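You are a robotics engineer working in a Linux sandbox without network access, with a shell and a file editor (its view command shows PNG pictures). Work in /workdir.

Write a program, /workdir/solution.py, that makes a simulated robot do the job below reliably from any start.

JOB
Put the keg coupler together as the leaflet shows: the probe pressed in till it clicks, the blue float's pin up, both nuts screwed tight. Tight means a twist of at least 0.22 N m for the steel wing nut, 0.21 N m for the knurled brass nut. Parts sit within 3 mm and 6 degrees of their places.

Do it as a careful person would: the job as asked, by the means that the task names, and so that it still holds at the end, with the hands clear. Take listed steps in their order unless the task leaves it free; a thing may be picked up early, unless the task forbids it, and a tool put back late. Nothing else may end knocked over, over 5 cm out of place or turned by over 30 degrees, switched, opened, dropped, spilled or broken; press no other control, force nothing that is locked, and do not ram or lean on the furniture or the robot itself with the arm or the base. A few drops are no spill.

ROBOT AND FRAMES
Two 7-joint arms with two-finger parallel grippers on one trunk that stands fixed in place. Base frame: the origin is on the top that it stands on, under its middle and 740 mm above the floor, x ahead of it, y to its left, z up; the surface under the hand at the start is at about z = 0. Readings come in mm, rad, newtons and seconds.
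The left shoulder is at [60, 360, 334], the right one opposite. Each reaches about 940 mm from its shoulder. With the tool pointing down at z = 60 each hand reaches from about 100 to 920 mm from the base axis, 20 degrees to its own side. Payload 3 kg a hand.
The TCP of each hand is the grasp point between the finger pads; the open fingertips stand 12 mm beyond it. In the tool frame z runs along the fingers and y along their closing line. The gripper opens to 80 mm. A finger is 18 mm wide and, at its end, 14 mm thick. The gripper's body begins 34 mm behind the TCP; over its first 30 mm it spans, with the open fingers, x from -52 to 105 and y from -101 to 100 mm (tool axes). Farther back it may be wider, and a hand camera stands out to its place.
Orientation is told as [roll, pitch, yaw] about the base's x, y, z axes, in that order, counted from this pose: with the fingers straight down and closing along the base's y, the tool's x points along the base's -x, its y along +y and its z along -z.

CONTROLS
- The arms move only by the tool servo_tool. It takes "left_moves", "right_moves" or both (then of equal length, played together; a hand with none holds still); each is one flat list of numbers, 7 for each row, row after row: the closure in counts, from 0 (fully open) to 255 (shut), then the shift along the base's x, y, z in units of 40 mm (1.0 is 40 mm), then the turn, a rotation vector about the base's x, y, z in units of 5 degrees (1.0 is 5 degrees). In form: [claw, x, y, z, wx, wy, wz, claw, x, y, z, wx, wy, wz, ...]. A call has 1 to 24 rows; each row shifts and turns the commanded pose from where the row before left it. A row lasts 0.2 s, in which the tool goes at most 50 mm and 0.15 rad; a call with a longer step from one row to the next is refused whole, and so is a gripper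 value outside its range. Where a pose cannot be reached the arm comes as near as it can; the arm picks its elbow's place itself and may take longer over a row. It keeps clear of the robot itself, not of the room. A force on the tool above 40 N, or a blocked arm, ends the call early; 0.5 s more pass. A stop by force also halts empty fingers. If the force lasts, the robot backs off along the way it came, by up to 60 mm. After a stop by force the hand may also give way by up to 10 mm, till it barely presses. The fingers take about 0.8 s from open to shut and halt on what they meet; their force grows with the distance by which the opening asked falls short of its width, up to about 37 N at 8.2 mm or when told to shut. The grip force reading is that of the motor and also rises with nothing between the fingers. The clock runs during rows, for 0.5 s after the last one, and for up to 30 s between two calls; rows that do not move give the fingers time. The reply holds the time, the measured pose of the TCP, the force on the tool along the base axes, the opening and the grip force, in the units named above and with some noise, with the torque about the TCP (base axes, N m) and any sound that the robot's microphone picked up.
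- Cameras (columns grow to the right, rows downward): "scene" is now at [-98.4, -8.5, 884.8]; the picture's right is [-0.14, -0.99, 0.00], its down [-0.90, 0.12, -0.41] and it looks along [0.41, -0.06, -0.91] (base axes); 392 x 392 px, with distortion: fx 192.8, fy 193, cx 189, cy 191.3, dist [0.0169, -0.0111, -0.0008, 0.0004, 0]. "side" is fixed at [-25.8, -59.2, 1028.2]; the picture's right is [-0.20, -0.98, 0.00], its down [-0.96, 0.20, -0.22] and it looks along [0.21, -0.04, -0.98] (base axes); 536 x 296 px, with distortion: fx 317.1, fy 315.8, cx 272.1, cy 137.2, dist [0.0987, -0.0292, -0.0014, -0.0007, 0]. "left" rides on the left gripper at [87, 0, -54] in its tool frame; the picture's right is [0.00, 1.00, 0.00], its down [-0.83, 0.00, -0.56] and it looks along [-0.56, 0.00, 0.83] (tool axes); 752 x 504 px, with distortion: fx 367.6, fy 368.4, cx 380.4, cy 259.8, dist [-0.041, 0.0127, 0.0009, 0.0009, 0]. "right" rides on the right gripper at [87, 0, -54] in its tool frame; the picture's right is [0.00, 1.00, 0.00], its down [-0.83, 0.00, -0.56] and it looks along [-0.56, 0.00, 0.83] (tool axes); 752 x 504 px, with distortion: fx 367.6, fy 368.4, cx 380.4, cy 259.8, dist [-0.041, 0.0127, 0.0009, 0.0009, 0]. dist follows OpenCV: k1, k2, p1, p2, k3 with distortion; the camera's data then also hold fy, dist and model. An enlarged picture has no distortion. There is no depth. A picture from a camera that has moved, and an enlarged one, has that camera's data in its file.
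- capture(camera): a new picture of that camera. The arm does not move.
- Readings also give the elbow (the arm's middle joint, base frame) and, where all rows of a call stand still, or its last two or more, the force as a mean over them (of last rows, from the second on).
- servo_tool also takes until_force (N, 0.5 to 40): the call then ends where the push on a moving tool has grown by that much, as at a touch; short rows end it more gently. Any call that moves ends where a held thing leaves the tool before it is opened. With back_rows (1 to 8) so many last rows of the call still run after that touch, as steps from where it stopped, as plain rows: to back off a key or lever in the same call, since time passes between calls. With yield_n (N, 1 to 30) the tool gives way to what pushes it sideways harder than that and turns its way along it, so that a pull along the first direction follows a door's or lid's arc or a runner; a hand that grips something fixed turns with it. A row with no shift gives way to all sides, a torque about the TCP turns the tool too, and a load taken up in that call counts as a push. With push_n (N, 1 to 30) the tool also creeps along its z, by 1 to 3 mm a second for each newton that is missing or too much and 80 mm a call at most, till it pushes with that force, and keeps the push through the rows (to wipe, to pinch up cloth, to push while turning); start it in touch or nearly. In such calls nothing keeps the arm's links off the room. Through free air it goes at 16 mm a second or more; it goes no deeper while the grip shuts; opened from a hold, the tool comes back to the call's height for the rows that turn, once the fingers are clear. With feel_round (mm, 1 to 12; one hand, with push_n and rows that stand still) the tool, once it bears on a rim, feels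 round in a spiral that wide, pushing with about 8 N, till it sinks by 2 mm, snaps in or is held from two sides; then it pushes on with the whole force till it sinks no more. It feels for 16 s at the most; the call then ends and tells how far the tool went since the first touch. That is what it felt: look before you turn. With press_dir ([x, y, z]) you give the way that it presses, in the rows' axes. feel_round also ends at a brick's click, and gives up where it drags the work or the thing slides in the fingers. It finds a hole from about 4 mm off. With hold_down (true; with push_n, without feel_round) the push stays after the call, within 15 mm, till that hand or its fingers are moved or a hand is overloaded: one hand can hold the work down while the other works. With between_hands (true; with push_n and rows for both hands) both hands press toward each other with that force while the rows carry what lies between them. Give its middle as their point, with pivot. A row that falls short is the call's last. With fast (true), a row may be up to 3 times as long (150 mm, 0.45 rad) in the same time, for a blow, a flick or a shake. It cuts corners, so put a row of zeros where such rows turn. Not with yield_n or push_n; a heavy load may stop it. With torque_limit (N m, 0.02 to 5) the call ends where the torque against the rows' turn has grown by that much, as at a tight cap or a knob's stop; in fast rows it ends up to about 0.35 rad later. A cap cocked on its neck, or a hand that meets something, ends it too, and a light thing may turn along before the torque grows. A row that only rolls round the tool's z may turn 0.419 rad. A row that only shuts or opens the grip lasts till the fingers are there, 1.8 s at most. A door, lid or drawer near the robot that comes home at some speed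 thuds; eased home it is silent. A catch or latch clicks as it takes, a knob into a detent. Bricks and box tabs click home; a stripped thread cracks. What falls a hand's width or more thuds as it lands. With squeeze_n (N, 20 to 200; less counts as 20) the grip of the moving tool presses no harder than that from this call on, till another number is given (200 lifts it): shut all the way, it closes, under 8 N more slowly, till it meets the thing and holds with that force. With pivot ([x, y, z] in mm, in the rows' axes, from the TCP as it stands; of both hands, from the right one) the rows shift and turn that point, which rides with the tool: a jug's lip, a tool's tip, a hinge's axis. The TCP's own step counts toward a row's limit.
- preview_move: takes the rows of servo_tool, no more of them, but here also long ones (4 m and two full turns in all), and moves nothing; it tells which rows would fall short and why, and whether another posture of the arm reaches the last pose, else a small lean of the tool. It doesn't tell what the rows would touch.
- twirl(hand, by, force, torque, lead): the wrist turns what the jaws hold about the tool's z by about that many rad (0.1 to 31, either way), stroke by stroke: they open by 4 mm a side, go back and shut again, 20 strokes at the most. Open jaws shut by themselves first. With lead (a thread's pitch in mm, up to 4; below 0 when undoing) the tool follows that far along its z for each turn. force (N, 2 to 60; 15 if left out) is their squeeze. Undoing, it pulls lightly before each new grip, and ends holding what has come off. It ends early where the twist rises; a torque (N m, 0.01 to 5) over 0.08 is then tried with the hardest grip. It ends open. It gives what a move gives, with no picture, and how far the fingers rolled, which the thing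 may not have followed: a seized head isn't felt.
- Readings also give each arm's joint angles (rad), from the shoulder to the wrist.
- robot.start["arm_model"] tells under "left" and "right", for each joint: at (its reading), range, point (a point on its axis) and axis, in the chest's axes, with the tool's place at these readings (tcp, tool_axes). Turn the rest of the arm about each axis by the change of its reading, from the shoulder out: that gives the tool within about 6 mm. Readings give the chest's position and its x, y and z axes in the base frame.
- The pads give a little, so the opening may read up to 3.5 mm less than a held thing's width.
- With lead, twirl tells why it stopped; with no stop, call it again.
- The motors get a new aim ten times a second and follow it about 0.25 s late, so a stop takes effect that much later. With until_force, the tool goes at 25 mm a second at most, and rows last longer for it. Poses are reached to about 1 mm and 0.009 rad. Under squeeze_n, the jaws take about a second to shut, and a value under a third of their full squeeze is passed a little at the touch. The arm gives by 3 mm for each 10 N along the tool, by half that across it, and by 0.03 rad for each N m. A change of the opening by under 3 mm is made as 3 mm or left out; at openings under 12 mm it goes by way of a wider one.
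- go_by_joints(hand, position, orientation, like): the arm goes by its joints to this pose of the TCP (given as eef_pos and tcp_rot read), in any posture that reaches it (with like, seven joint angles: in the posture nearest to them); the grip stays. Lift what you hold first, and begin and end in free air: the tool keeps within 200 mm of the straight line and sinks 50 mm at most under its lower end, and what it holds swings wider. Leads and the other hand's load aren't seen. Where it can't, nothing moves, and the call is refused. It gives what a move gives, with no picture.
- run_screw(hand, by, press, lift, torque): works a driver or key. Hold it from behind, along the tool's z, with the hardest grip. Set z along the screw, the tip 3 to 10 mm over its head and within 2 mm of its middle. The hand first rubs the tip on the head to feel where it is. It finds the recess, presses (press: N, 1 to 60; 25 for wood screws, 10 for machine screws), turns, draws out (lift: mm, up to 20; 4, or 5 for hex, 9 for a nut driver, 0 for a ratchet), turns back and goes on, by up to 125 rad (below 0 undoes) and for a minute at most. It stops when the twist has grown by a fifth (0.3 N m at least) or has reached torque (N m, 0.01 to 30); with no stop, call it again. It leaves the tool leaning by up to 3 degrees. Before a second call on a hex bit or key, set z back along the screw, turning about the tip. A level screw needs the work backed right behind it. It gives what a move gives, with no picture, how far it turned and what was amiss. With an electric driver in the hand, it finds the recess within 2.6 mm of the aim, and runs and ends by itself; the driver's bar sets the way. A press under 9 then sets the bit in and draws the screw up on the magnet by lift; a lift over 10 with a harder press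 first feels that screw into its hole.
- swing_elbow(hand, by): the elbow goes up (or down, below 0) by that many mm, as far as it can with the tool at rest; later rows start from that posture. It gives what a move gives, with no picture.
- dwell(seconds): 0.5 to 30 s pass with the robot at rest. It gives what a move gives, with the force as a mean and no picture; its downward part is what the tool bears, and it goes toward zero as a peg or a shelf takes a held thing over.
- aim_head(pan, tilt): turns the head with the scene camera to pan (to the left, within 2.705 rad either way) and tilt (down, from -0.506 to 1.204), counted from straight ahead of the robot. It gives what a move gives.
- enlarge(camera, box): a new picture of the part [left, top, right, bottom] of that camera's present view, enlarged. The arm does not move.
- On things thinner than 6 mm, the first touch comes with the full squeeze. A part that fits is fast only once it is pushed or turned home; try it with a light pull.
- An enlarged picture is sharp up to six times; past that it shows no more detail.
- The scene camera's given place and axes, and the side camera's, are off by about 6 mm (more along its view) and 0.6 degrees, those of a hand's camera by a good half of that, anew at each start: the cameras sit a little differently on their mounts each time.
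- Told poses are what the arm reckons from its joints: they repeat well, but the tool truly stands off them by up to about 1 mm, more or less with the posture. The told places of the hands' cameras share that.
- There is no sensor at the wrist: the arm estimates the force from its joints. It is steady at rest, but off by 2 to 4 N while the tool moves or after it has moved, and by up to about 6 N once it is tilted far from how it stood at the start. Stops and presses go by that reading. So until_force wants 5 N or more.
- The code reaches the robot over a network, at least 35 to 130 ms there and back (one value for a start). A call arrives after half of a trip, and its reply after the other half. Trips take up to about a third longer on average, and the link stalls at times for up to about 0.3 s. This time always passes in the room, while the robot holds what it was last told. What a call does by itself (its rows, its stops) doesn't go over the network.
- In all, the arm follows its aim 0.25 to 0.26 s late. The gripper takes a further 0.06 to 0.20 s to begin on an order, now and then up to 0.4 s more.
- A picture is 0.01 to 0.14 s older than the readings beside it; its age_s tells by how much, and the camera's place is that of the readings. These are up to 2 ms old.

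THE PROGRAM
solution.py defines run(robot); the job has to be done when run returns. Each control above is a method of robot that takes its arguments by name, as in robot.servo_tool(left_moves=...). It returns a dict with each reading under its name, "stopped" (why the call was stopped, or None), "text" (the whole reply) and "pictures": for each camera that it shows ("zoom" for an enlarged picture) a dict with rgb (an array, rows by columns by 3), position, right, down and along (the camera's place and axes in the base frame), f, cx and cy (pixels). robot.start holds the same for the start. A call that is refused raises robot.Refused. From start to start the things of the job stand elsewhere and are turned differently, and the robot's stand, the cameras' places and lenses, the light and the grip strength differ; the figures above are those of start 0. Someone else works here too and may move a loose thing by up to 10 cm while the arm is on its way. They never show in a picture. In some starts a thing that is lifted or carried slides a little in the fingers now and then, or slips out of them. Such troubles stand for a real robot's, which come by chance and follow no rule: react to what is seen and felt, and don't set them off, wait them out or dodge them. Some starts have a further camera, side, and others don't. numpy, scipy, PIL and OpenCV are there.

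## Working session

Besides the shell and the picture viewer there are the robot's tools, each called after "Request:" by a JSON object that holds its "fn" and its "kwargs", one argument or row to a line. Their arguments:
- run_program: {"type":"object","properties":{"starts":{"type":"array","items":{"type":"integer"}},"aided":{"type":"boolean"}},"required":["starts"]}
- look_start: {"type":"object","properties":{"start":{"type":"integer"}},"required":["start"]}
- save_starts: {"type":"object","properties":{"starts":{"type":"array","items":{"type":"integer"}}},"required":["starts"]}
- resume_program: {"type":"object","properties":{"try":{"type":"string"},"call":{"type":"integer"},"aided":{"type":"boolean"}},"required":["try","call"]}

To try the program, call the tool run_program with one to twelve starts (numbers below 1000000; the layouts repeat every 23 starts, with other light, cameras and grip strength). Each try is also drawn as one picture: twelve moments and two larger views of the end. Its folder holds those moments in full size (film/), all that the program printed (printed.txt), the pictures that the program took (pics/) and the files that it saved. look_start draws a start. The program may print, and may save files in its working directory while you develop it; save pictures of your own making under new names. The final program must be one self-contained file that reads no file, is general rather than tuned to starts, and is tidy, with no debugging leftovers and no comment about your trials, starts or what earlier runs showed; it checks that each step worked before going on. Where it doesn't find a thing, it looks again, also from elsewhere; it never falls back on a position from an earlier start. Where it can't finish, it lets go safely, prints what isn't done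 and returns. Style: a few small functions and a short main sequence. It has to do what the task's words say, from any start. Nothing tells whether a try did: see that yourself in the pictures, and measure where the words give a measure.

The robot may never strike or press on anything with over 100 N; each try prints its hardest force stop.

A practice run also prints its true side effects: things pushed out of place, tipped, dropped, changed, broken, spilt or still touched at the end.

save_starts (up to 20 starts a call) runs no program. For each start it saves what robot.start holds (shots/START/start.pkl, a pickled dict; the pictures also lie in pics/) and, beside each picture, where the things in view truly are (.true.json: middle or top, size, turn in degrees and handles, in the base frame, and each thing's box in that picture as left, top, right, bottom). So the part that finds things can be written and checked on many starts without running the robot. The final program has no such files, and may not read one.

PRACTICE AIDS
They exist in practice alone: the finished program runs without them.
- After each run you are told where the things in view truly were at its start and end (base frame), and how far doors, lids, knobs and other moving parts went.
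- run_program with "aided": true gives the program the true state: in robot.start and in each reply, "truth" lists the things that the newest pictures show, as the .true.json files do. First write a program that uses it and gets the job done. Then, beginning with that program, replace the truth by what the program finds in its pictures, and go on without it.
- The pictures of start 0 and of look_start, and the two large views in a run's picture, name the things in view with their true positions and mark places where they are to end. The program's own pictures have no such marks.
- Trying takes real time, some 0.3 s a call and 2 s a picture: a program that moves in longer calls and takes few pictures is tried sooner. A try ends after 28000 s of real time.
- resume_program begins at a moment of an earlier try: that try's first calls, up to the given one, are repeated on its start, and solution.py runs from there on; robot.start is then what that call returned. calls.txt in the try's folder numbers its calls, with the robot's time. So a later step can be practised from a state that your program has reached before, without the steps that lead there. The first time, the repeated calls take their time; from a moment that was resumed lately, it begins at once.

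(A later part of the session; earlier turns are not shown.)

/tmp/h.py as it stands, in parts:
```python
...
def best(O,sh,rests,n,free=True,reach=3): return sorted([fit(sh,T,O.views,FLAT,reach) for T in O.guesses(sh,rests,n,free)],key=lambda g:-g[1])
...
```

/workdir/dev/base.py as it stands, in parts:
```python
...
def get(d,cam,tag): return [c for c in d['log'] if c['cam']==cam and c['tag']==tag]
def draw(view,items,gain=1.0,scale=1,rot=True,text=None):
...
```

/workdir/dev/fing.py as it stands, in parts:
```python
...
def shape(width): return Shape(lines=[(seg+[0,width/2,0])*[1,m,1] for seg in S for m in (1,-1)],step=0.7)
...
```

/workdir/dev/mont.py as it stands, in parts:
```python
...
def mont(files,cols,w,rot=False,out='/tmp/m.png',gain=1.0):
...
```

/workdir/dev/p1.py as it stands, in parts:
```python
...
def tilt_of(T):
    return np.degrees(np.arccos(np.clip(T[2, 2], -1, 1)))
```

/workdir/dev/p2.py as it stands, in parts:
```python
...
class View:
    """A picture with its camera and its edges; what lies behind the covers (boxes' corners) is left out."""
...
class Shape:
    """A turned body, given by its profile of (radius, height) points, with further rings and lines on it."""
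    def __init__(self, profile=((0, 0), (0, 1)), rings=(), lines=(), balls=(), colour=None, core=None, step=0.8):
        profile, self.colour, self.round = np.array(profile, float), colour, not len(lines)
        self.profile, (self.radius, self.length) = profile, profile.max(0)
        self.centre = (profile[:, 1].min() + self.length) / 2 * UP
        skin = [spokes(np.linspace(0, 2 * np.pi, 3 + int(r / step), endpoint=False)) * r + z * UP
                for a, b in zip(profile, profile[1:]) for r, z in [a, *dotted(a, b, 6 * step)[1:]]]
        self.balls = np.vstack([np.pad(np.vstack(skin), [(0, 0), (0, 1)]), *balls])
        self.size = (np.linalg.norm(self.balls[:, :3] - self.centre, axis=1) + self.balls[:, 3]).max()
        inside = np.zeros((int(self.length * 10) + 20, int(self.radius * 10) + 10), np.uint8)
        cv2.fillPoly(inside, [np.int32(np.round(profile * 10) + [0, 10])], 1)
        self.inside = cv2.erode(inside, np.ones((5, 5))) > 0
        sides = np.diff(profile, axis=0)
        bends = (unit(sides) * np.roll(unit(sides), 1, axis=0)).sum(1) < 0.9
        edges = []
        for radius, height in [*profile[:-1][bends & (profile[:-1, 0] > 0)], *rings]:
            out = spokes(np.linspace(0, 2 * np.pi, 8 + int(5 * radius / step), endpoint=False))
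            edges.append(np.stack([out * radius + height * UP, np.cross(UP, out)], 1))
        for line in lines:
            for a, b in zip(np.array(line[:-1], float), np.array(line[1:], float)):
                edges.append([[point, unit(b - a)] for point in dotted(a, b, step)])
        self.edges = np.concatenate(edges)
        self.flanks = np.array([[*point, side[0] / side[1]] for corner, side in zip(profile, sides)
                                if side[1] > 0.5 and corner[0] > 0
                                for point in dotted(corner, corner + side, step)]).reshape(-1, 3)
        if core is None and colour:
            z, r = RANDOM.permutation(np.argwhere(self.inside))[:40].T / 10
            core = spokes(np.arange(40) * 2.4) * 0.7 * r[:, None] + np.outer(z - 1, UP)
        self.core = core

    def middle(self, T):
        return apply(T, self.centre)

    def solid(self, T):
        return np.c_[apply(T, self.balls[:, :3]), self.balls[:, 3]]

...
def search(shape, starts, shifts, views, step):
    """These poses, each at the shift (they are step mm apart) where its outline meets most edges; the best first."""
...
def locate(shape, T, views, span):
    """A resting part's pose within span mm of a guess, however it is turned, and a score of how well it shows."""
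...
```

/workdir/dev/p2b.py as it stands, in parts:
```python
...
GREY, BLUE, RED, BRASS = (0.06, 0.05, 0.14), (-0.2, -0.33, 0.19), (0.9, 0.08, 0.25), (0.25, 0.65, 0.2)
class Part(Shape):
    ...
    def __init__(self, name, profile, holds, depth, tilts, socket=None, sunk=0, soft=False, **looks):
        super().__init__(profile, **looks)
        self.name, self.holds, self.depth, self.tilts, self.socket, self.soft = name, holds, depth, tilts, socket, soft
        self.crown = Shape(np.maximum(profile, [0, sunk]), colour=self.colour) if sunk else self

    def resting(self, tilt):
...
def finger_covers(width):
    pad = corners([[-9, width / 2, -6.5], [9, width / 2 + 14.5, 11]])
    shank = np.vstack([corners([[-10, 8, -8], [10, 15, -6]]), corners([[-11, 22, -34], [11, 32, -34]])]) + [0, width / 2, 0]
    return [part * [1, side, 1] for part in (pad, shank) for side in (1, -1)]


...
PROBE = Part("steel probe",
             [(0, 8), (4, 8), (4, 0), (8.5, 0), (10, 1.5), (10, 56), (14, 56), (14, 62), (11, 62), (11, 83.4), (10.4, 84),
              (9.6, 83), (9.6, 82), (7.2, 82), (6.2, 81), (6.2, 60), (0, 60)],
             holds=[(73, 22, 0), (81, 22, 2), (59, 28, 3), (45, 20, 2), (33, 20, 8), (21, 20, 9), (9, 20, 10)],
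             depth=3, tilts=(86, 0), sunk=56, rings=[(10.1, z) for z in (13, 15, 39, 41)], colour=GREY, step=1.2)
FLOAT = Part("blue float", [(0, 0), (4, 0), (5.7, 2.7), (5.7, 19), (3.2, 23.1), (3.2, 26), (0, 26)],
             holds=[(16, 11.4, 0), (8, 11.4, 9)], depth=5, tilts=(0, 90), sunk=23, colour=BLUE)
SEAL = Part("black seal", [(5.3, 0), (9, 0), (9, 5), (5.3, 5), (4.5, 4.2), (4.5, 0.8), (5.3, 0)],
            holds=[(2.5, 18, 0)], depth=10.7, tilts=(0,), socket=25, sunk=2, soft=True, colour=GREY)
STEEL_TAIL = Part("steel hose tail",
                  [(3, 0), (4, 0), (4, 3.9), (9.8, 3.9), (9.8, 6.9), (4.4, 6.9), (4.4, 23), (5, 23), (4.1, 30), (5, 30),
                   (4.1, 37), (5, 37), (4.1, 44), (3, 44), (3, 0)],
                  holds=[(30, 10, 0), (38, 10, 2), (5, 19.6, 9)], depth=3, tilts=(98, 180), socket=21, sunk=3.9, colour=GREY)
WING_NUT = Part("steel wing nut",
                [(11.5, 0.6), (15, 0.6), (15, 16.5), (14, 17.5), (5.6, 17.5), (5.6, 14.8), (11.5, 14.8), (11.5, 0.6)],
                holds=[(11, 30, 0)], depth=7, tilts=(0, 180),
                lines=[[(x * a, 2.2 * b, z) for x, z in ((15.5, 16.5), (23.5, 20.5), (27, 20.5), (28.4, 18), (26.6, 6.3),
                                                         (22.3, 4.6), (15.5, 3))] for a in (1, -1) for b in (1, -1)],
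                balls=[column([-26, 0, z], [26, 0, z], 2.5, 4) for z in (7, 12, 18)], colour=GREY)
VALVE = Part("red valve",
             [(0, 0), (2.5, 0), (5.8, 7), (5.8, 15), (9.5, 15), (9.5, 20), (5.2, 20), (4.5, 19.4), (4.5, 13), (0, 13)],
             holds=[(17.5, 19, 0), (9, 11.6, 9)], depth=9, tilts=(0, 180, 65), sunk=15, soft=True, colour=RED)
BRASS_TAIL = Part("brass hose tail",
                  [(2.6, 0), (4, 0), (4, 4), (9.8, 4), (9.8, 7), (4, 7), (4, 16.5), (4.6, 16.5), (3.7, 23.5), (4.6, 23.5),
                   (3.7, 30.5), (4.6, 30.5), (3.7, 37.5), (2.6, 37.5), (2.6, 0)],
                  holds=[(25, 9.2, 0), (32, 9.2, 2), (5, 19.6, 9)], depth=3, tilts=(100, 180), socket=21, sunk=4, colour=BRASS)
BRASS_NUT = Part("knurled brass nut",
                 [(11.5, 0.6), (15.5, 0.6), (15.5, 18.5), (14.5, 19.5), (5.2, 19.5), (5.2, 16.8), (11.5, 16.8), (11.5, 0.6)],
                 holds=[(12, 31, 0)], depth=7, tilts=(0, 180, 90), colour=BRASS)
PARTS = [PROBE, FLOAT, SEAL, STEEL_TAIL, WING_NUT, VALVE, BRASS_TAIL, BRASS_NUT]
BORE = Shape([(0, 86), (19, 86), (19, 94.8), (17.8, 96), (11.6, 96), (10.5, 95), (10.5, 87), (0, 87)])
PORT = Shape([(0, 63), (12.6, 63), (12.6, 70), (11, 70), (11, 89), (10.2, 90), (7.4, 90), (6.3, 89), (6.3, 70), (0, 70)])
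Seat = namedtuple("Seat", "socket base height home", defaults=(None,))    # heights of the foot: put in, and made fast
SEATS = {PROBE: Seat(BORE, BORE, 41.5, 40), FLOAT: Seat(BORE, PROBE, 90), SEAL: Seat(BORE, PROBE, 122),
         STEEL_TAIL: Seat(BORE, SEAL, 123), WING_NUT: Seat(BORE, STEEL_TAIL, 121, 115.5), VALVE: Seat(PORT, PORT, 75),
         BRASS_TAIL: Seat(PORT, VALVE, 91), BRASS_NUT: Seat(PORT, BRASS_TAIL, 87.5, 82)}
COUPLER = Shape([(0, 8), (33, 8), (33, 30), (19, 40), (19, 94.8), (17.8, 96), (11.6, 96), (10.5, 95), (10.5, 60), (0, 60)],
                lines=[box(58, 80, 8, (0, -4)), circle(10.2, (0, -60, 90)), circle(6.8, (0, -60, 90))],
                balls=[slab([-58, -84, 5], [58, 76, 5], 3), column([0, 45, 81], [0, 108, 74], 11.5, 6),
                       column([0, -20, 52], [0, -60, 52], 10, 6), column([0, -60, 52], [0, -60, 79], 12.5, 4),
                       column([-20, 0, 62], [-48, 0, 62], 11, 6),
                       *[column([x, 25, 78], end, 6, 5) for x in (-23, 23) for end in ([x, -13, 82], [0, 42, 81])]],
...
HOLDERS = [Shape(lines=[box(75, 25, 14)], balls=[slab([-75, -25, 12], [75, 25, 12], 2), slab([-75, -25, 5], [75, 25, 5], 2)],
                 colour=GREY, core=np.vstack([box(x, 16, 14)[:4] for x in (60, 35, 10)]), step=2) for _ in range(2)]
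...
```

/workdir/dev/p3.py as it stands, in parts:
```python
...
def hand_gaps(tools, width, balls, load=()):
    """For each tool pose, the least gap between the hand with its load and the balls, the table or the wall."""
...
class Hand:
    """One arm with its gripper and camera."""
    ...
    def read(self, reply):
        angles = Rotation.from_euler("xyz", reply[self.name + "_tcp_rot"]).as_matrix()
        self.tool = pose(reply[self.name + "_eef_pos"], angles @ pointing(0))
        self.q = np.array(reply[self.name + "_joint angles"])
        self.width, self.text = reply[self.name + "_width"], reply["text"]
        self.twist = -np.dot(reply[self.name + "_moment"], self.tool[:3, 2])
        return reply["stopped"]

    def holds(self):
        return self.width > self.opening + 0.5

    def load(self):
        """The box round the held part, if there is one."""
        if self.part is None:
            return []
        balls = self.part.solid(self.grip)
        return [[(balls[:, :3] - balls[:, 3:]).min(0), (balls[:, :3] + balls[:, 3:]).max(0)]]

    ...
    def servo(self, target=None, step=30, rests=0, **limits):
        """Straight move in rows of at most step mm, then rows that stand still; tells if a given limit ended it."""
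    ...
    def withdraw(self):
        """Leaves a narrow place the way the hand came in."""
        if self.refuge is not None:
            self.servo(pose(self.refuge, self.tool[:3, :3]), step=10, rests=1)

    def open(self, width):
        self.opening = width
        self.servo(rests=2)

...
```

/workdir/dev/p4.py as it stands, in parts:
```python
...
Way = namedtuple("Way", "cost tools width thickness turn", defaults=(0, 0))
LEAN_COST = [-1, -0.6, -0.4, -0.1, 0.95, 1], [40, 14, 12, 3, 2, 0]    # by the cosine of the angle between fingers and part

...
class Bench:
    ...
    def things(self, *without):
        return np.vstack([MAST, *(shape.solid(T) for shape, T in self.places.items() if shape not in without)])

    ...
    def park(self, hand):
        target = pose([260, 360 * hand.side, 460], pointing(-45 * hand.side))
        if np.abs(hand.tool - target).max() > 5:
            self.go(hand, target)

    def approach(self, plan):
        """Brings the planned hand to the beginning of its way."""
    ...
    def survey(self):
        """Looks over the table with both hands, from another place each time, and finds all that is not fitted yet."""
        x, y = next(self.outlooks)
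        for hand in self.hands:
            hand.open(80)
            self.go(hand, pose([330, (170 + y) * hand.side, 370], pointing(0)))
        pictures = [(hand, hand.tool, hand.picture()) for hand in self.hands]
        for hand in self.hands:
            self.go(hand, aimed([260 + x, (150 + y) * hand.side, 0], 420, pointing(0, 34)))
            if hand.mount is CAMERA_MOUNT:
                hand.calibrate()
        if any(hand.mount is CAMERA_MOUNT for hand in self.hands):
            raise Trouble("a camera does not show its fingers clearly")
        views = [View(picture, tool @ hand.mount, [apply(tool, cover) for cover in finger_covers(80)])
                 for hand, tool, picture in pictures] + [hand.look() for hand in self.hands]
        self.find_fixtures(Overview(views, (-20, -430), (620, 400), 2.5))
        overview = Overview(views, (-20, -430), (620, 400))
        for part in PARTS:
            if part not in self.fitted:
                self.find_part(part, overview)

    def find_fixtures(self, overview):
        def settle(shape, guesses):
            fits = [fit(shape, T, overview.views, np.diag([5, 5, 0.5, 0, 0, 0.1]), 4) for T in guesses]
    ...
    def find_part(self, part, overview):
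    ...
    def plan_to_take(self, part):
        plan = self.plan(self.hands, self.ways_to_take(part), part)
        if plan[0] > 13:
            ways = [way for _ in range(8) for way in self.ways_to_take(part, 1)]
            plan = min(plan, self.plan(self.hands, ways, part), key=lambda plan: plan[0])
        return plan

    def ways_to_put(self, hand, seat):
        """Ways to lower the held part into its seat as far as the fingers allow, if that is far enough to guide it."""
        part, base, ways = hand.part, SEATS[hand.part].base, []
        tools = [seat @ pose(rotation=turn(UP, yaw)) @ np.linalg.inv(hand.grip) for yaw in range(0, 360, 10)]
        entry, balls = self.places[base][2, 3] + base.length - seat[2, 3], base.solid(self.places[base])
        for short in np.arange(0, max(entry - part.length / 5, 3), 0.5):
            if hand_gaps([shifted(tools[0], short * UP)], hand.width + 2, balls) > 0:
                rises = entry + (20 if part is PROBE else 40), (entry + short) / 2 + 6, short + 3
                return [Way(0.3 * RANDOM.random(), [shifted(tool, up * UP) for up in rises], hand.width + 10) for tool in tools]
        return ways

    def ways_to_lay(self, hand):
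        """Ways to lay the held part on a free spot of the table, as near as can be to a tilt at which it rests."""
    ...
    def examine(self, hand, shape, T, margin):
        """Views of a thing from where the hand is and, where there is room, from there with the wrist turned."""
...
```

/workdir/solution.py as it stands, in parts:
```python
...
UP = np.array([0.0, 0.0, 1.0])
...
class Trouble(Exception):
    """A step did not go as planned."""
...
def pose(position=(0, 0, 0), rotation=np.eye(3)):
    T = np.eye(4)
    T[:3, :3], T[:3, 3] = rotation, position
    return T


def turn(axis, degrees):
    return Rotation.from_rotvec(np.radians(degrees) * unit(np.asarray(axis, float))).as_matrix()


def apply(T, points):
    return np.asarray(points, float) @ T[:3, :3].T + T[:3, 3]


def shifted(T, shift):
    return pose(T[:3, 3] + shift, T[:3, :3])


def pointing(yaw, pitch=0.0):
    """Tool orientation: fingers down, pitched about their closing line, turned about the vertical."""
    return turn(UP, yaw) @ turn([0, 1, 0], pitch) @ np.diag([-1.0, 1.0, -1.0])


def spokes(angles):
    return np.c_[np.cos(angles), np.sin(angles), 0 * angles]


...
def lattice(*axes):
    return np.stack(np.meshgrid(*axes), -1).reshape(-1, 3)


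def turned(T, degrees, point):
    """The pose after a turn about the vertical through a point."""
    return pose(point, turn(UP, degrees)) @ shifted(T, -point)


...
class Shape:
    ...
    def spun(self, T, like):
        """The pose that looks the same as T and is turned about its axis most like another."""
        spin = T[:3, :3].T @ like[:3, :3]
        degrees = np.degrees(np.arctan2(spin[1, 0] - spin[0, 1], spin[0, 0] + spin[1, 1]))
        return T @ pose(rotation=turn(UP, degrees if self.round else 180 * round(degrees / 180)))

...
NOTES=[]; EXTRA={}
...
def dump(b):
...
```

```bash
cd /workdir/dev; python3 - <<'EOF'
s=open('p4.py').read()
s=s.replace("[-1, -0.6, -0.4, -0.1, 0.95, 1], [40, 14, 12, 3, 2, 0]","[-1, -0.6, -0.05, 0.05, 0.95, 1], [40, 14, 10, 3, 2, 0]")
s=s.replace("        part, base, ways = hand.part, SEATS[hand.part].base, []\n","        part, base = hand.part, SEATS[hand.part].base\n").replace('''hand.width + 10) for tool in tools]
        return ways''','''hand.width + 10) for tool in tools]
        return []''')
s+='''
    def inspect(self, shape, T):
        """Views of a thing on the coupler, from an empty hand right above it."""
        above = [*T[:2, 3], max(T[2, 3] + shape.length + 35, 155)]
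        hand, _ = self.approach(self.plan(self.hands, [Way(0, [pose(above, pointing(yaw))], 50) for yaw in range(0, 360, 20)]))
        return self.examine(hand, shape, T, 8)

    def find_sockets(self):
        """Measures the coupler's two openings from near by."""
        for socket, y in ((PORT, -60), (BORE, 0)):
            guess = self.places[COUPLER] @ pose([0, y, 0])
            T, score = locate(socket, guess, self.inspect(socket, guess), 6)
            if score < 0.2:
                del self.places[COUPLER]
                raise Trouble("the coupler is not where it seemed to be")
            self.places[socket] = pose([*T[:2, 3], 0])
        x, y = self.places[BORE][:2, 3] - self.places[PORT][:2, 3]
        self.places[COUPLER] = self.places[BORE] @ pose(rotation=turn(UP, np.degrees(np.arctan2(-x, y))))
'''
s=s.replace('''            if part not in self.fitted:
                self.find_part(part, overview)
''','''            if part not in self.fitted:
                self.find_part(part, overview)
        if BORE not in self.places:
            self.find_sockets()
''')
open('p4.py','w').write(s)
s=open('p2b.py').read()
s=s.replace("(45, 20, 2)","(45, 20, 7)").replace("(10.5, 87), (0, 87)])","(10.5, 87), (0, 87)], colour=GREY)").replace("(6.3, 70), (0, 70)])","(6.3, 70), (0, 70)], colour=GREY)")
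s=s.replace('''        self.crown = Shape(np.maximum(profile, [0, sunk]), colour=self.colour) if sunk else self
''','''        if sunk:
            self.crown = Shape(np.maximum(profile, [0, sunk]), colour=self.colour)
''')
open('p2b.py','w').write(s)
s=open('p2.py').read()
s=s.replace("        self.core = core\n","        self.core, self.crown = core, self\n")
open('p2.py','w').write(s)
s=open('p3.py').read()
s=s.replace("        if self.refuge is not None:\n","        if self.refuge is not None and np.linalg.norm(self.refuge - self.tool[:3, 3]) > 4:\n")
open('p3.py','w').write(s)
EOF
cat > p5.py <<'EOF'


# ---------------------------------------------------------------- the job

PITCH = 1.81                                                # of both threads
TIGHT = 0.27                                                # N m, with a margin over what the nuts need
SEATED = np.diag([1.5, 1.5, 1.5, 0.02, 0.02, 0.05])         # how far a fitted part's pose may be off
FEELERS = np.vstack([0 * UP, *(r * spokes(np.array([0, 3, 1, 4, 2, 5]) * np.pi / 3 + r) for r in (1.2, 2.3))])


class Job(Bench):
    """The steps of the assembly."""

    def seat(self, part):
        """The pose at which a part comes to rest on its base."""
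        base = SEATS[part].base
        return pose([*base.crown.middle(self.places[base])[:2], SEATS[part].height])

    def take(self, part):
        """Grips a part and lifts it; gives the hand."""
        for _ in range(3):
            planned, (hand, way) = self.places[part], self.approach(self.plan_to_take(part))
            T, score = locate(part, planned, self.examine(hand, part, planned, 8), 8)
            if score < 0.3:
                del self.places[part]
                raise Trouble("it is not where it was")
            T = self.places[part] = spun(T, planned, 0.01 if part.round else 180)
            above, near, tool = tools = T @ np.linalg.inv(planned) @ way.tools
            if np.abs(tools - way.tools).max() < 6 and hand_gaps(tools, way.width, self.things(part)).min() > 0:
                break
        else:
            raise Trouble("its place is unclear")
        del self.places[part]
        hand.servo(near, rests=1)
        for back in (8, 0):
            if hand.servo(tool @ pose(-back * UP), step=4, rests=1, until_force=10):
                break
        if np.linalg.norm((tool - hand.tool)[:3, 3]) > 4:
            raise Trouble("something is in the way of the fingers")
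        hand.open(way.thickness - 2.5 if part.soft else 0)
        hand.part, hand.grip = part, np.linalg.inv(hand.tool) @ turned(T, way.turn, apply(tool, part.depth * UP))
        hand.servo(shifted(hand.tool, 5 * UP), step=5)
        hand.servo(shifted(above, 5 * UP), rests=1)
        self.check_grip(hand)
        return hand

    def check_grip(self, hand):
        """Measures how the part sits between the fingers now."""
        part, T, across = hand.part, hand.tool @ hand.grip, np.arange(-8, 8.1)
        views, axes = [hand.look(part.middle(T), part.size + 5)], hand.tool[:3, :3].T
        starts = [hand.tool @ pose(rotation=turn([0, 1, 0], degrees)) @ hand.grip for degrees in range(-24, 25, 3)]
        starts = search(part, starts, lattice(across, [0], across) @ axes, views, 1)[:4]
        freedom = np.diag([2, 1, 2, 0.02, 0.05, 0.05]) @ np.kron(np.eye(2), axes)
        T, share = max((fit(part, start, views, freedom) for start in [T, *starts]), key=lambda found: found[1])
        if share < 0.3 or not hand.holds():
            raise Trouble("it is not properly in the fingers")
        hand.grip = np.linalg.inv(hand.tool) @ spun(T, hand.tool @ hand.grip, 0.01 if part.round else 180)

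    def let_go(self, hand, width):
        self.places[hand.part], hand.part = hand.tool @ hand.grip, None
        hand.open(width)
        hand.withdraw()

    def lay(self, hand):
        """Lays the held part on the table, to be gripped anew."""
        part, (_, way) = hand.part, self.approach(self.plan([hand], self.ways_to_lay(hand)))
        hand.servo(way.tools[1], step=3, until_force=8)
        self.let_go(hand, way.width)
        if not any(abs(tilt_of(self.places[part]) - tilt) < 5 for tilt in part.tilts):
            del self.places[part]

    def put(self, hand):
        """Puts the held part in its seat; with a grip that does not allow this, it is laid down instead."""
        part, base = hand.part, SEATS[hand.part].base
        for _ in range(3):
            grip, plan = hand.grip, self.plan([hand], self.ways_to_put(hand, self.seat(part)))
            if plan[0] > 25:
                return self.lay(hand)
            _, way = self.approach(plan)
            if hand.tool[2, 2] < -0.8:
                self.check_base(hand, base)
            self.check_grip(hand)
            if np.abs(part.solid(hand.grip) - part.solid(grip)).max() < 3:
                break
        tool = spun(pose([*self.seat(part)[:2, 3], 0]), hand.tool @ hand.grip) @ np.linalg.inv(hand.grip)
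        self.insert(hand, tool, self.places[base][2, 3] + base.length, (way.tools[-1] @ grip)[2, 3] - 3)
        self.let_go(hand, way.width)

    def check_base(self, hand, base):
        """Measures the base again with the hand that is going to put something on it."""
        T = self.places[base]
        T, share = fit(base.crown, T, self.examine(hand, base.crown, T, 6), SEATED)
        if share > 0.25 and np.abs(T - self.places[base]).max() < 2.5:
            self.places[base] = T if base in PARTS else pose([*T[:2, 3], 0])
        elif base in self.fitted:
            self.fitted.remove(base)
            raise Trouble("the %s under it has to be looked at again" % base.name)

    def insert(self, hand, tool, entry, depth):
        """Lowers the held part's foot past the entry height to the depth, feeling round where it does not go in."""
        for height in (entry + 12, entry + 6):
            hand.servo(shifted(tool, height * UP), rests=1)
        top = entry + 2
        for aside in FEELERS:
            hand.servo(shifted(tool, aside + top * UP), rests=1)
            for height in np.linspace(top, depth - 1, 2 + int((top - depth) / 12))[1:]:
                if hand.servo(shifted(tool, aside + height * UP), step=1.2, until_force=10):
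                    break
            top = (hand.tool @ hand.grip)[2, 3] + 2.5
            if top < depth + 4.5:
                return
            hand.servo(shifted(hand.tool, 2.5 * UP))
        raise Trouble("it does not go in")

    def sits(self, part, height):
        """Looks whether a part sits in its place with its foot at this height."""
        seat = shifted(self.places[SEATS[part].socket], height * UP)
        self.places[part], views = seat, self.inspect(part.crown, seat)
        if part is FLOAT:
            return FLOAT.crown.painted(seat, views) > 0.25
        T, share = fit(part.crown, locate(part.crown, seat, views, 3)[0], views, SEATED, 2)
        self.places[part] = T
        if share < 0.25:
            del self.places[part]
        return share >= 0.25 and np.linalg.norm(part.crown.middle(T) - part.crown.middle(seat)) < 2.5 and tilt_of(T) < 5

    def mount(self, part):
        """Finds a part, puts it in its seat and sees that it is there."""
        socket, base, height, _ = SEATS[part]
        if base in PARTS and base not in self.fitted:
            self.mount(base)
        for _ in range(4):
            if part not in self.places or socket not in self.places:
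                self.survey()
            if part not in self.places:
                raise Trouble("it is not to be seen")
            if np.linalg.norm((self.places[part] - self.seat(part))[:3, 3]) < 45 and self.sits(part, height):
                return self.fitted.append(part)
            if part in self.places:
                self.put(self.take(part))
        raise Trouble("it does not stay in its place")

    def press(self, part):
        """Presses a part home with the shut fingers."""
        top = apply(self.places[part], part.length * UP)
        ways = [Way(0, [pose(top + up * UP, pointing(yaw)) for up in (45, 15)], 0) for yaw in range(0, 360, 20)]
        hand, way = self.approach(self.plan(self.hands, ways, part))
        for force in (26, 32):
            hand.servo(way.tools[1], rests=1)
            hand.servo(shifted(way.tools[1], -18 * UP), step=0.8, until_force=force)
            if "snap" in hand.text or "click" in hand.text:
                break
        else:
            raise Trouble("it does not click")
        hand.withdraw()
        if not self.sits(part, SEATS[part].home):
            raise Trouble("it is not home")

    def tighten(self, nut):
        """Screws a nut down, stroke by stroke, till it is tight."""
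        T, home = self.places[nut], SEATS[nut].home
        centre, width = self.places[SEATS[nut].socket][:3, 3] + (home + nut.length + 3.5) * UP, 44 if nut.round else 76
        ways = [Way(400 / stroke, [pose(centre + 45 * UP, pointing(yaw))] +
                    [pose(centre, pointing(yaw - share * stroke)) for share in np.linspace(0, 1, 9)], width, turn=stroke)
                for yaw in range(0, 360, 10) for stroke in ((180, 120, 90, 60, 40) if nut.round else (180,))]
        hand, way = self.approach(self.plan(self.hands, ways, nut))
        start, twists = way.tools[1], [0, 0, 0]
        angle = 0 if nut.round else (np.degrees(np.arctan2(*(start[:3, 0] @ T[:3, :2])[::-1])) - 15) % 180
        if hand.servo(start, step=5, until_force=10):
            raise Trouble("something is in the way of the fingers")
        for _ in range(int(2400 / way.turn)):
            for stop in (way.turn / 2, angle):
                hand.servo(start @ pose(rotation=turn(UP, stop)), rests=1)
            hand.open(0)
            while angle < way.turn and np.mean(twists[-4:]) < TIGHT:
                angle = min(angle + (6 if max(twists[-2:]) > 0.15 else 30), way.turn)
                blocked = hand.servo(start @ pose(angle / 360 * PITCH * UP, turn(UP, angle)), torque_limit=0.7)
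                twists.append(0.7 if blocked else hand.twist)
            hand.open(width)
            if np.mean(twists[-4:]) >= TIGHT:
                break
            angle = 0
        hand.withdraw()
        if not self.sits(nut, home) or np.mean(twists[-4:]) < TIGHT:
            self.places.setdefault(nut, T)
            raise Trouble("it is not tight")

    def recover(self):
        """Gets the hands empty and out of narrow places."""
        for hand in self.hands:
            hand.servo(rests=2)
            if hand.part and not hand.holds():
                hand.part = None
            if not hand.part and hand.holds():
                hand.open(min(hand.width + 12, 80))
            hand.withdraw()
            if hand.part:
                self.lay(hand)

    def attempt(self, step, *parts):
        """Tries a step till it works; tells whether it did."""
        for _ in range(6):
            try:
                self.recover()
                step(*parts)
                return True
            except (Trouble, self.robot.Refused) as trouble:
                print(step.__name__, *(part.name for part in parts), "-", trouble)
        return False

    def finish(self):
        for hand in self.hands:
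            self.park(hand)


def run(robot):
    job = Job(robot)
    steps = [(job.mount, PROBE), (job.press, PROBE), (job.mount, FLOAT), (job.mount, SEAL), (job.mount, STEEL_TAIL),
             (job.mount, WING_NUT), (job.tighten, WING_NUT), (job.mount, VALVE), (job.mount, BRASS_TAIL),
             (job.mount, BRASS_NUT), (job.tighten, BRASS_NUT)]
    job.attempt(job.prepare)
    while steps and job.attempt(*steps[0]):
        del steps[0]
    job.attempt(job.finish)
    print("Not done: " + ", ".join(step.__name__ + " " + part.name for step, part in steps) if steps else "Done.")
EOF
cat > x_log.py <<'EOF'


import pickle,time,os,sys
np.set_printoptions(precision=2,suppress=True,linewidth=200)
LOG=[]; NOTES=[]; STATE={'calls':0,'t':0,'job':None,'truth':None}
NAMES={v:k for k,v in list(globals().items()) if isinstance(v,Shape)}; NAMES.update({HOLDERS[0]:'H0',HOLDERS[1]:'H1'})
SH={v:k for k,v in NAMES.items()}
for _p in PARTS:
    if _p.crown is not _p: NAMES[_p.crown]=NAMES[_p]+'.crown'
def note(*a):
    f=lambda v: NAMES.get(v,'?') if isinstance(v,Shape) else v.name[0].upper() if isinstance(v,Hand) else (f'{v[:3,3].round(1)}{v[:3,2].round(2)}' if isinstance(v,np.ndarray) and v.shape==(4,4) else (round(float(v),2) if isinstance(v,(float,np.floating)) else v))
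    open('notes.txt','a').write('[%d c%d] %s\n'%(len(LOG),STATE['calls'],' '.join(str(f(v)) for v in a)))
    NOTES.append((len(LOG),[NAMES.get(v) if isinstance(v,Shape) else v.name if isinstance(v,Hand) else v for v in a]))
class Spy:
    def __init__(s,robot): s.robot=robot; s.start=robot.start; s.Refused=robot.Refused
    def __getattr__(s,n):
        def call(**k):
            who=[]; f=sys._getframe(1)
            while f and len(who)<7:
                if f.f_code.co_name not in ('w','servo','picture','<listcomp>'): who.append(f.f_code.co_name)
                f=f.f_back
            who='<'.join(who[:3])
            try: r=getattr(s.robot,n)(**k)
            except s.Refused as e: note('REFUSED',n,who,e); raise
            STATE['calls']+=1
            if r.get('truth') and n in('capture','enlarge'): STATE['truth']=r['truth']
            if 'time_s' in r and n not in ('capture','enlarge'):
                h=k.get('hand') or ('left' if 'left_moves' in k else 'right'); STATE['t']=r['time_s']
                ex=[l for l in r['text'].split('\n') if not l.startswith(('left','right','time_s','chest','head','stops so far'))]
                open('moves.txt','a').write('c%d %.0f %s %s %s w%s F%s Mz%s %s\n'%(STATE['calls'],r['time_s'],who,h[0],r[h+'_eef_pos'],r[h+'_width'],r[h+'_wrist_force'],r[h+'_moment'][2],' | '.join(ex)[:200]))
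                ex=[l for l in ex if 'asked' not in l and l.strip()]
                if ex: note('EVENT',who,' | '.join(ex)[:220])
            return r
        return call
_picture=Hand.picture
def picture(self,box=None):
    c=_picture(self,box)
    LOG.append(dict(c,rgb=cv2.imencode('.jpg',c['rgb'],[cv2.IMWRITE_JPEG_QUALITY,97,cv2.IMWRITE_JPEG_SAMPLING_FACTOR,cv2.IMWRITE_JPEG_SAMPLING_FACTOR_444])[1],cam=self.name,box=box,tool=self.tool.copy(),width=self.width,mount=self.mount.copy(),truth=STATE['truth']))
    return c
Hand.picture=picture
_look=Hand.look
def look(self,*a,**k):
    v=_look(self,*a,**k); v.entry=LOG[-1]; return v
Hand.look=look
KEY=dict(zip(PARTS,['probe','float','seal','steel hose','wing','valve','brass hose','brass nut']))
def truth(shape,T):
    p=SH.get(NAMES[shape].split('.')[0])
    for t in (STATE['truth'] or []) if p in KEY else []:
        if KEY[p] in t['name'] and 'centre' in t: return 'err%s tilt%d'%((p.middle(T)-t['centre']).round(1),t['tilt'])
    return ''
def logged(fn,tag):
    def w(shape,T0,views,*a):
        T,share=fn(shape,T0,views,*a); f=sys._getframe(1); who=f.f_code.co_name
        if who=='<genexpr>': who=f.f_back.f_code.co_name
        if who in ('locate','settle','calibrate') or shape not in NAMES: return T,share
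        if who=='find_part' and len(views)>1: return T,share
        for v in views:
            if hasattr(v,'entry'): v.entry.setdefault('fits',[]).append((NAMES[shape],T,share,who))
        if who=='check_grip': STATE['shares'].append(round(share,2))
        else: note(who,tag,shape,T,'d%s'%(shape.middle(T)-shape.middle(T0)).round(1),'v%d'%len(views),share,'p%.2f'%shape.painted(T,views),truth(shape,T))
        return T,share
    return w
fit=logged(fit,'fit'); locate=logged(locate,'loc')
def wrap(cls,name):
    def deco(g):
        f=getattr(cls,name)
        def w(self,*a,**k): return g(f,self,*a,**k)
        w.__name__=name; setattr(cls,name,w)
    return deco
@wrap(Job,'check_grip')
def w(f,b,h):
    G=h.grip; STATE['shares']=[]
    try: f(b,h)
    finally: note('grip',h.part,h,h.grip,'d%s'%(h.part.middle(h.grip)-h.part.middle(G)).round(1),'w',h.width,[float(x) for x in STATE['shares']],truth(h.part,h.tool@h.grip))
@wrap(Bench,'approach')
def w(f,b,plan):
    who=sys._getframe(2).f_code.co_name
    if who!='inspect' or plan[0]>6: note('plan',who,plan[1],plan[0],*([plan[2].tools[-1],'w',plan[2].width,'t',plan[2].turn] if plan[1] else []))
    return f(b,plan)
@wrap(Job,'insert')
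def w(f,b,h,tool,entry,depth):
    c=STATE['calls']
    try: f(b,h,tool,entry,depth)
    finally: note('insert',h.part,'entry',entry,'depth',depth,'off',(h.tool-tool)[:2,3].round(1),'foot',(h.tool@h.grip)[2,3],'calls',STATE['calls']-c)
@wrap(Job,'sits')
def w(f,b,p,z):
    r=f(b,p,z)
    if not r: note('NOT SEATED',p)
    return r
@wrap(Job,'recover')
def w(f,b):
    e=sys._getframe(2).f_locals; STATE['job']=b
    note('STEP' if e['_']==0 else 'RETRY',e['step'].__name__,*e['parts'],'t',STATE['t'])
    pickle.dump(state(b),open('c%d.pkl'%STATE['calls'],'wb'))
    return f(b)
_painted=Shape.painted
def painted(self,T,views):
    r=_painted(self,T,views)
    if self is FLOAT.crown:
        note('float',r)
        for v in views: v.entry.setdefault('fits',[]).append(('FLOAT.crown',T,r,'sits'))
    return r
Shape.painted=painted
_ti=Trouble.__init__
def ti(self,*a): note('TROUBLE',*a); _ti(self,*a)
Trouble.__init__=ti
def state(b):
    return dict(lens={h.name:dict(h.lens,rgb=0) for h in b.hands},places={NAMES[k]:v for k,v in b.places.items()},fitted=[NAMES[k] for k in b.fitted],
        hands=[dict(mount=h.mount,opening=h.opening,part=NAMES.get(h.part),grip=h.grip,refuge=h.refuge) for h in b.hands])
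def restore(b,path):
    d=pickle.load(open('/workdir/runs/'+path,'rb'))
    b.places={SH[k]:v for k,v in d['places'].items()}; b.fitted=[SH[k] for k in d['fitted']]
    for h,e in zip(b.hands,d['hands']):
        h.__dict__.update(e); h.part=SH.get(h.part); h.lens=d['lens'][h.name]
_run=run
def run(robot):
    t=time.time()
    try: _run(Spy(robot))
    finally:
        note('END real',time.time()-t,'cpu',time.process_time(),'robot',STATE['t'])
        pickle.dump(dict(state(STATE['job']),log=LOG,notes=NOTES,truth=robot.start.get('truth')),open('log.pkl','wb'))
EOF
cat > show.py <<'EOF'
# show.py run idx...  : montage of logged pictures with noted poses
exec(open('/workdir/dev/logs.py').read())
log=runlog(sys.argv[1])['log']; raw='r' in sys.argv
ims=[]
for i in [int(a) for a in sys.argv[2:] if a!='r']:
    c=log[i]; best={}
    for n,T,sh,who in c.get('fits',[]):
        if n not in best or sh>=best[n][1] or who=='sits': best[n]=(T,sh)
    ims.append(draw(V(c),[(eval(n),T) for n,(T,_) in best.items() if not raw],1.3,text=str(i)))
mont(ims,min(len(ims),3 if len(ims)<=9 else 4),(600 if len(ims)<=6 else 500) if len(ims)<=9 else 420)
EOF
cat > logs.py <<'EOF'
exec(open('/workdir/dev/base.py').read())
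import glob
def runlog(r): return pickle.load(open(glob.glob('/workdir/runs/%s*'%r)[0]+'/log.pkl','rb'))
def V(c):
    c=dict(c,rgb=cv2.imdecode(c['rgb'],1)) if c['rgb'].ndim<3 else c
    return View(c,c['tool']@c['mount'],[apply(c['tool'],k) for k in finger_covers(c['width'])])
EOF
./mk x_log.py; wc -l ../solution.py
```

```text
1244 ../solution.py
```

Request:
{"fn": "run_program", "kwargs": {
  "starts": [5],
  "aided": true
}}

```text
start 5: the program ran to its end; ended at 570 s after 334 calls; force stops 0; side effects: none; picture: runs/024_start5/film.png
truly, at the start (base frame, mm): blue check float middle [313.0, 250.0, 13.0], turned -28.0 degrees; black seal middle [216.0, 144.0, 28.0], turned 81.0 degrees; steel hose tail middle [314.0, -280.0, 43.0], turned 99.0 degrees; red gas valve middle [178.0, -29.0, 10.0], turned 103.0 degrees; brass hose tail middle [322.0, -329.0, 39.0], turned 99.0 degrees; steel probe middle [200.0, 46.0, 13.0], turned -145.0 degrees; steel wing nut middle [476.0, 119.0, 10.0], turned 5.0 degrees; knurled brass nut middle [450.0, -256.0, 10.0], turned 63.0 degrees; leaflet middle [612.0, -263.0, 133.0], turned -92.0 degrees; beer parts holder middle [224.0, 193.0, 16.0], turned -99.0 degrees; gas parts holder middle [314.0, -280.0, 17.0], turned -81.0 degrees; black linen tray middle [440.0, -660.0, 18.0], turned -90.0 degrees
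truly, at the end (base frame, mm): blue check float middle [330.0, -50.0, 103.0], turned -28.0 degrees; black seal middle [330.0, -50.0, 125.0], turned 70.0 degrees; steel hose tail middle [314.0, -280.0, 43.0], turned 99.0 degrees; red gas valve middle [178.0, -29.0, 10.0], turned 103.0 degrees; brass hose tail middle [322.0, -329.0, 39.0], turned 99.0 degrees; steel probe middle [330.0, -50.0, 82.0], turned -36.0 degrees; steel wing nut middle [476.0, 119.0, 10.0], turned 5.0 degrees; knurled brass nut middle [450.0, -256.0, 10.0], turned 63.0 degrees
mount black seal - it is not to be seen
mount black seal - it is not to be seen
mount black seal - it is not to be seen
mount black seal - it is not to be seen
mount black seal - it is not to be seen
mount black seal - it is not to be seen
Not done: mount black seal, mount steel hose tail, mount steel wing nut, tighten steel wing nut, mount red valve, mount brass hose tail, mount knurled brass nut, tighten knurled brass nut
```

```bash
cd /workdir/runs/024_start5; head -60 notes.txt | cut -c1-170; tail -1 notes.txt
```

```text
[0 c0] STEP prepare t 0
[0 c5] STEP mount PROBE t 6.6
[9 c22] find_part loc PROBE [168.   73.4  11. ][ 0.75 -0.65  0.07] d[ 0.4  0.4 -0.2] v1 0.59 p0.83 err[-0.4 -0.   0.7] tilt86
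[10 c23] find_part loc FLOAT [312.8 250.6   0. ][0. 0. 1.] d[ 0.6  0.5 -0. ] v1 0.51 p0.60 err[-0.2  0.6  0. ] tilt0
[11 c24] find_part loc SEAL [216.1 144.3  25.6][0. 0. 1.] d[0.5 0.2 0. ] v1 0.53 p0.74 err[0.1 0.3 0.1] tilt0
[12 c25] find_part loc STEEL_TAIL [ 314.2 -278.8   21.8][0. 0. 1.] d[0.1 1.1 0. ] v1 0.76 p0.89 err[0.2 1.2 0.8] tilt0
[13 c26] find_part loc WING_NUT [476.6 119.1  -0.5][0. 0. 1.] d[0.7 0.7 0. ] v1 0.6 p0.94 err[ 0.6  0.1 -1.5] tilt0
[14 c27] find_part loc VALVE [177.4 -28.3   0. ][0. 0. 1.] d[0.  0.8 0. ] v1 0.76 p0.86 err[-0.6  0.7  0. ] tilt0
[15 c28] find_part loc BRASS_TAIL [ 322.2 -327.9   21.7][0. 0. 1.] d[ 0.4  0.9 -0. ] v1 0.65 p0.68 err[0.2 1.1 1.5] tilt0
[16 c29] find_part loc BRASS_NUT [ 450.2 -255.5   -0.5][0. 0. 1.] d[0.5 1.2 0. ] v1 0.6 p0.55 err[ 0.2  0.5 -0.4] tilt0
[18 c38] find_sockets loc PORT [ 330.3 -110.2   -0.4][0. 0. 1.] d[0.3 0.6 0.1] v2 0.3 p0.87 
[20 c45] find_sockets loc BORE [330.  -50.2  -0.4][0. 0. 1.] d[-0.   0.5  0.1] v2 0.26 p0.71 
[20 c45] plan take L 7.1 [223.4  25.3  18.7][-0.13  0.11 -0.98] w 36.0 t 0.0
[22 c53] take loc PROBE [167.7  73.   10.2][ 0.75 -0.65  0.07] d[-0.3 -0.4 -0.5] v2 0.55 p0.85 err[-0.6 -0.5  0.3] tilt86
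[23 c60] grip PROBE L [70.9  0.3 20. ][-0.97 -0.   -0.24] d[ 0.5 -0.2  0.1] w 21.8 [0.6, 0.6, 0.6, 0.6, 0.56] err[-0.7  0.2  1.1] tilt86
[23 c60] plan put L 2.02 [331.4 -51.9 118.2][-0.62  0.74 -0.24] w 31.8 t 0
[24 c67] grip PROBE L [71.1  0.1 19.9][-0.97 -0.   -0.24] d[ 0.1 -0.  -0. ] w 21.4 [0.74, 0.74, 0.7, 0.74, 0.53] err[ 0.1 -0.8 -0.3] tilt1
[24 c75] insert PROBE entry 96.0 depth 41.5 off [ 0.1 -0.4] foot 41.14 calls 8
[26 c86] sits loc PROBE.crown [329.4 -50.2  41.4][0. 0. 1.] d[-0.6  0.  -0.1] v2 0.43 p0.83 err[-0.6 -0.2  0.4] tilt0
[26 c86] sits fit PROBE.crown [329.4 -50.2  41.2][-0. -0.  1.] d[-0.1  0.  -0.2] v2 0.48 p0.83 err[-0.6 -0.2  0.2] tilt0
[26 c86] STEP press PROBE t 146.1
[26 c88] plan press L 0.03 [329.3 -50.2 140.2][ 0.  0. -1.] w 0 t 0
[26 c93] EVENT press<attempt<run heard: snap
[28 c101] sits loc PROBE.crown [329.5 -49.7  40.1][0. 0. 1.] d[-0.6  0.5  0.1] v2 0.38 p0.83 err[-0.5  0.3  0.1] tilt0
[28 c101] sits fit PROBE.crown [329.8 -49.8  40.3][-0.  0.  1.] d[ 0.2 -0.1  0.3] v2 0.43 p0.83 err[-0.3  0.2  0.3] tilt0
[28 c101] STEP mount FLOAT t 169.5
[28 c104] plan take R 1.62 [312.8 250.6  21. ][ 0.  0. -1.] w 25.4 t 0.0
[30 c117] take loc FLOAT [312.8 250.    0.1][0. 0. 1.] d[-0.  -0.6  0.1] v2 0.41 p0.89 err[-0.2  0.   0.1] tilt0
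[31 c124] grip FLOAT R [ 1.5 -0.1 20.3][-0.02  0.   -1.  ] d[ 0.9 -0.3 -0.9] w 10.2 [0.55, 0.55, 0.51, 0.45, 0.29] err[-0.3 -1.1  0.5] tilt0
[31 c124] plan put R 5.7 [329.6 -48.6 139.8][-0.    0.02 -1.  ] w 20.2 t 0
[33 c131] check_base fit PROBE.crown [329.8 -49.4  40.6][ 0.   -0.01  1.  ] d[ 0.3 -0.2  0.3] v2 0.44 p0.90 err[-0.1  0.2  0.6] tilt0
[34 c132] grip FLOAT R [ 1.5  0.1 20.3][-0.02 -0.01 -1.  ] d[-0.   0.1  0. ] w 10.2 [0.55, 0.33, 0.28, 0.46, 0.55] err[-0.4 -0.5  1.4] tilt0
[34 c136] insert FLOAT entry 124.63 depth 116.5 off [ 0.5 -0.5] foot 116.25 calls 4
[36 c145] float 0.37
[36 c145] STEP mount SEAL t 235.2
[36 c147] plan take R 1.88 [216.1 144.3  38.8][ 0.  0. -1.] w 32.0 t 0.0
[38 c155] take loc SEAL [216.4 143.7  25.6][0. 0. 1.] d[ 0.3 -0.5 -0. ] v2 0.38 p0.86 err[ 0.4 -0.3  0.1] tilt0
[39 c162] grip SEAL R [-0.5 -0.1 12.6][-0.02 -0.01 -1.  ] d[-0.5  0.1 -0.4] w 17.3 [0.4, 0.38, 0.4, 0.3, 0.3] err[-0.4  0.   0. ] tilt4
[39 c162] plan put R 4.78 [330.1 -50.7 140.1][ 0.    0.02 -1.  ] w 27.3 t 0
[41 c168] check_base fit PROBE.crown [329.5 -50.2  40.8][ 0.01 -0.    1.  ] d[ 0.1 -0.3  0.2] v2 0.45 p0.76 err[-0.2 -0.2  0.8] tilt0
[42 c169] grip SEAL R [-0.6  0.  12.8][-0.02 -0.04 -1.  ] d[-0.2  0.1  0.2] w 17.3 [0.57, 0.57, 0.54, 0.52, 0.3] err[-0.2  0.8  0.2] tilt3
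[42 c173] insert SEAL entry 124.8 depth 124.5 off [0. 0.] foot 123.86 calls 4
[44 c182] sits loc SEAL.crown [330.2 -50.6 122. ][0. 0. 1.] d[ 0.2 -0.4  0. ] v2 0.23 p0.80 err[ 0.2 -0.6 -0.5] tilt7
[44 c182] sits fit SEAL.crown [330.3 -50.7 122.1][0. 0. 1.] d[ 0.1 -0.1  0.1] v2 0.24 p0.79 err[ 0.3 -0.7 -0.4] tilt7
[44 c182] NOT SEATED SEAL
[49 c195] find_part loc SEAL [ 315.  -277.1   24.5][0. 0. 1.] d[1.3 2.2 0. ] v1 0.23 p0.86 err[ -15.  -227.1  -98. ] tilt7
[50 c196] find_part loc SEAL [225.8 192.2  24.9][0. 0. 1.] d[ 0.4  0.7 -0. ] v1 0.35 p0.81 err[-104.2  242.2  -97.6] tilt7
[51 c197] find_part loc SEAL [375.5  14.4   8. ][0. 0. 1.] d[ 0.5  0.9 -0. ] v1 0.18 p0.71 err[  45.5   64.4 -114.5] tilt7
[52 c198] find_part loc SEAL [284.1  14.4   8. ][0. 0. 1.] d[ 1.   0.8 -0. ] v1 0.17 p0.68 err[ -45.9   64.4 -114.5] tilt7
[53 c199] find_part loc SEAL [351.6 -30.8   8. ][0. 0. 1.] d[-0.6  2.9 -0. ] v1 0.14 p0.75 err[  21.6   19.2 -114.5] tilt7
[54 c200] find_part loc SEAL [295.  -37.7   8. ][0. 0. 1.] d[0.3 1.2 0. ] v1 0.11 p0.21 err[ -35.    12.3 -114.5] tilt7
[55 c201] find_part loc STEEL_TAIL [ 314.8 -280.    20.6][0. 0. 1.] d[ 0.3 -0.3  0. ] v1 0.72 p0.85 err[ 0.8 -0.  -0.4] tilt0
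[56 c202] find_part loc WING_NUT [476.6 119.2  -0.5][0. 0. 1.] d[0.9 0.4 0. ] v1 0.69 p0.94 err[ 0.6  0.2 -1.5] tilt0
[57 c203] find_part loc VALVE [177.1 -29.4  -0. ][0. 0. 1.] d[0.1 0.2 0. ] v1 0.77 p0.90 err[-0.9 -0.4 -0. ] tilt0
[58 c204] find_part loc BRASS_TAIL [ 323.  -329.3   20.5][0. 0. 1.] d[ 0.5 -0.3 -0. ] v1 0.62 p0.59 err[ 1.  -0.3  0.3] tilt0
[59 c205] find_part loc BRASS_NUT [ 450.7 -255.7   -0.5][0. 0. 1.] d[1.2 0.5 0. ] v1 0.58 p0.49 err[ 0.7  0.3 -0.5] tilt0
[59 c205] TROUBLE it is not to be seen
[59 c205] RETRY mount SEAL t 302.7
[64 c218] find_part loc SEAL [ 314.8 -278.9   25.7][0. 0. 1.] d[ 0.3 -0.2  0. ] v1 0.2 p0.87 err[ -15.2 -228.9  -96.8] tilt7
[65 c219] find_part loc SEAL [ 306.1 -229.2   25.7][0. 0. 1.] d[ 0.5  2.1 -0. ] v1 0.3 p0.91 err[ -23.9 -179.2  -96.8] tilt7
[141 c334] END real 764.69 cpu 257.14 robot 569.8
```

```bash
cd /workdir/dev; python3 show.py 024 16 18 24 30 34 38 41 42 43
```

```text
(no output)
```

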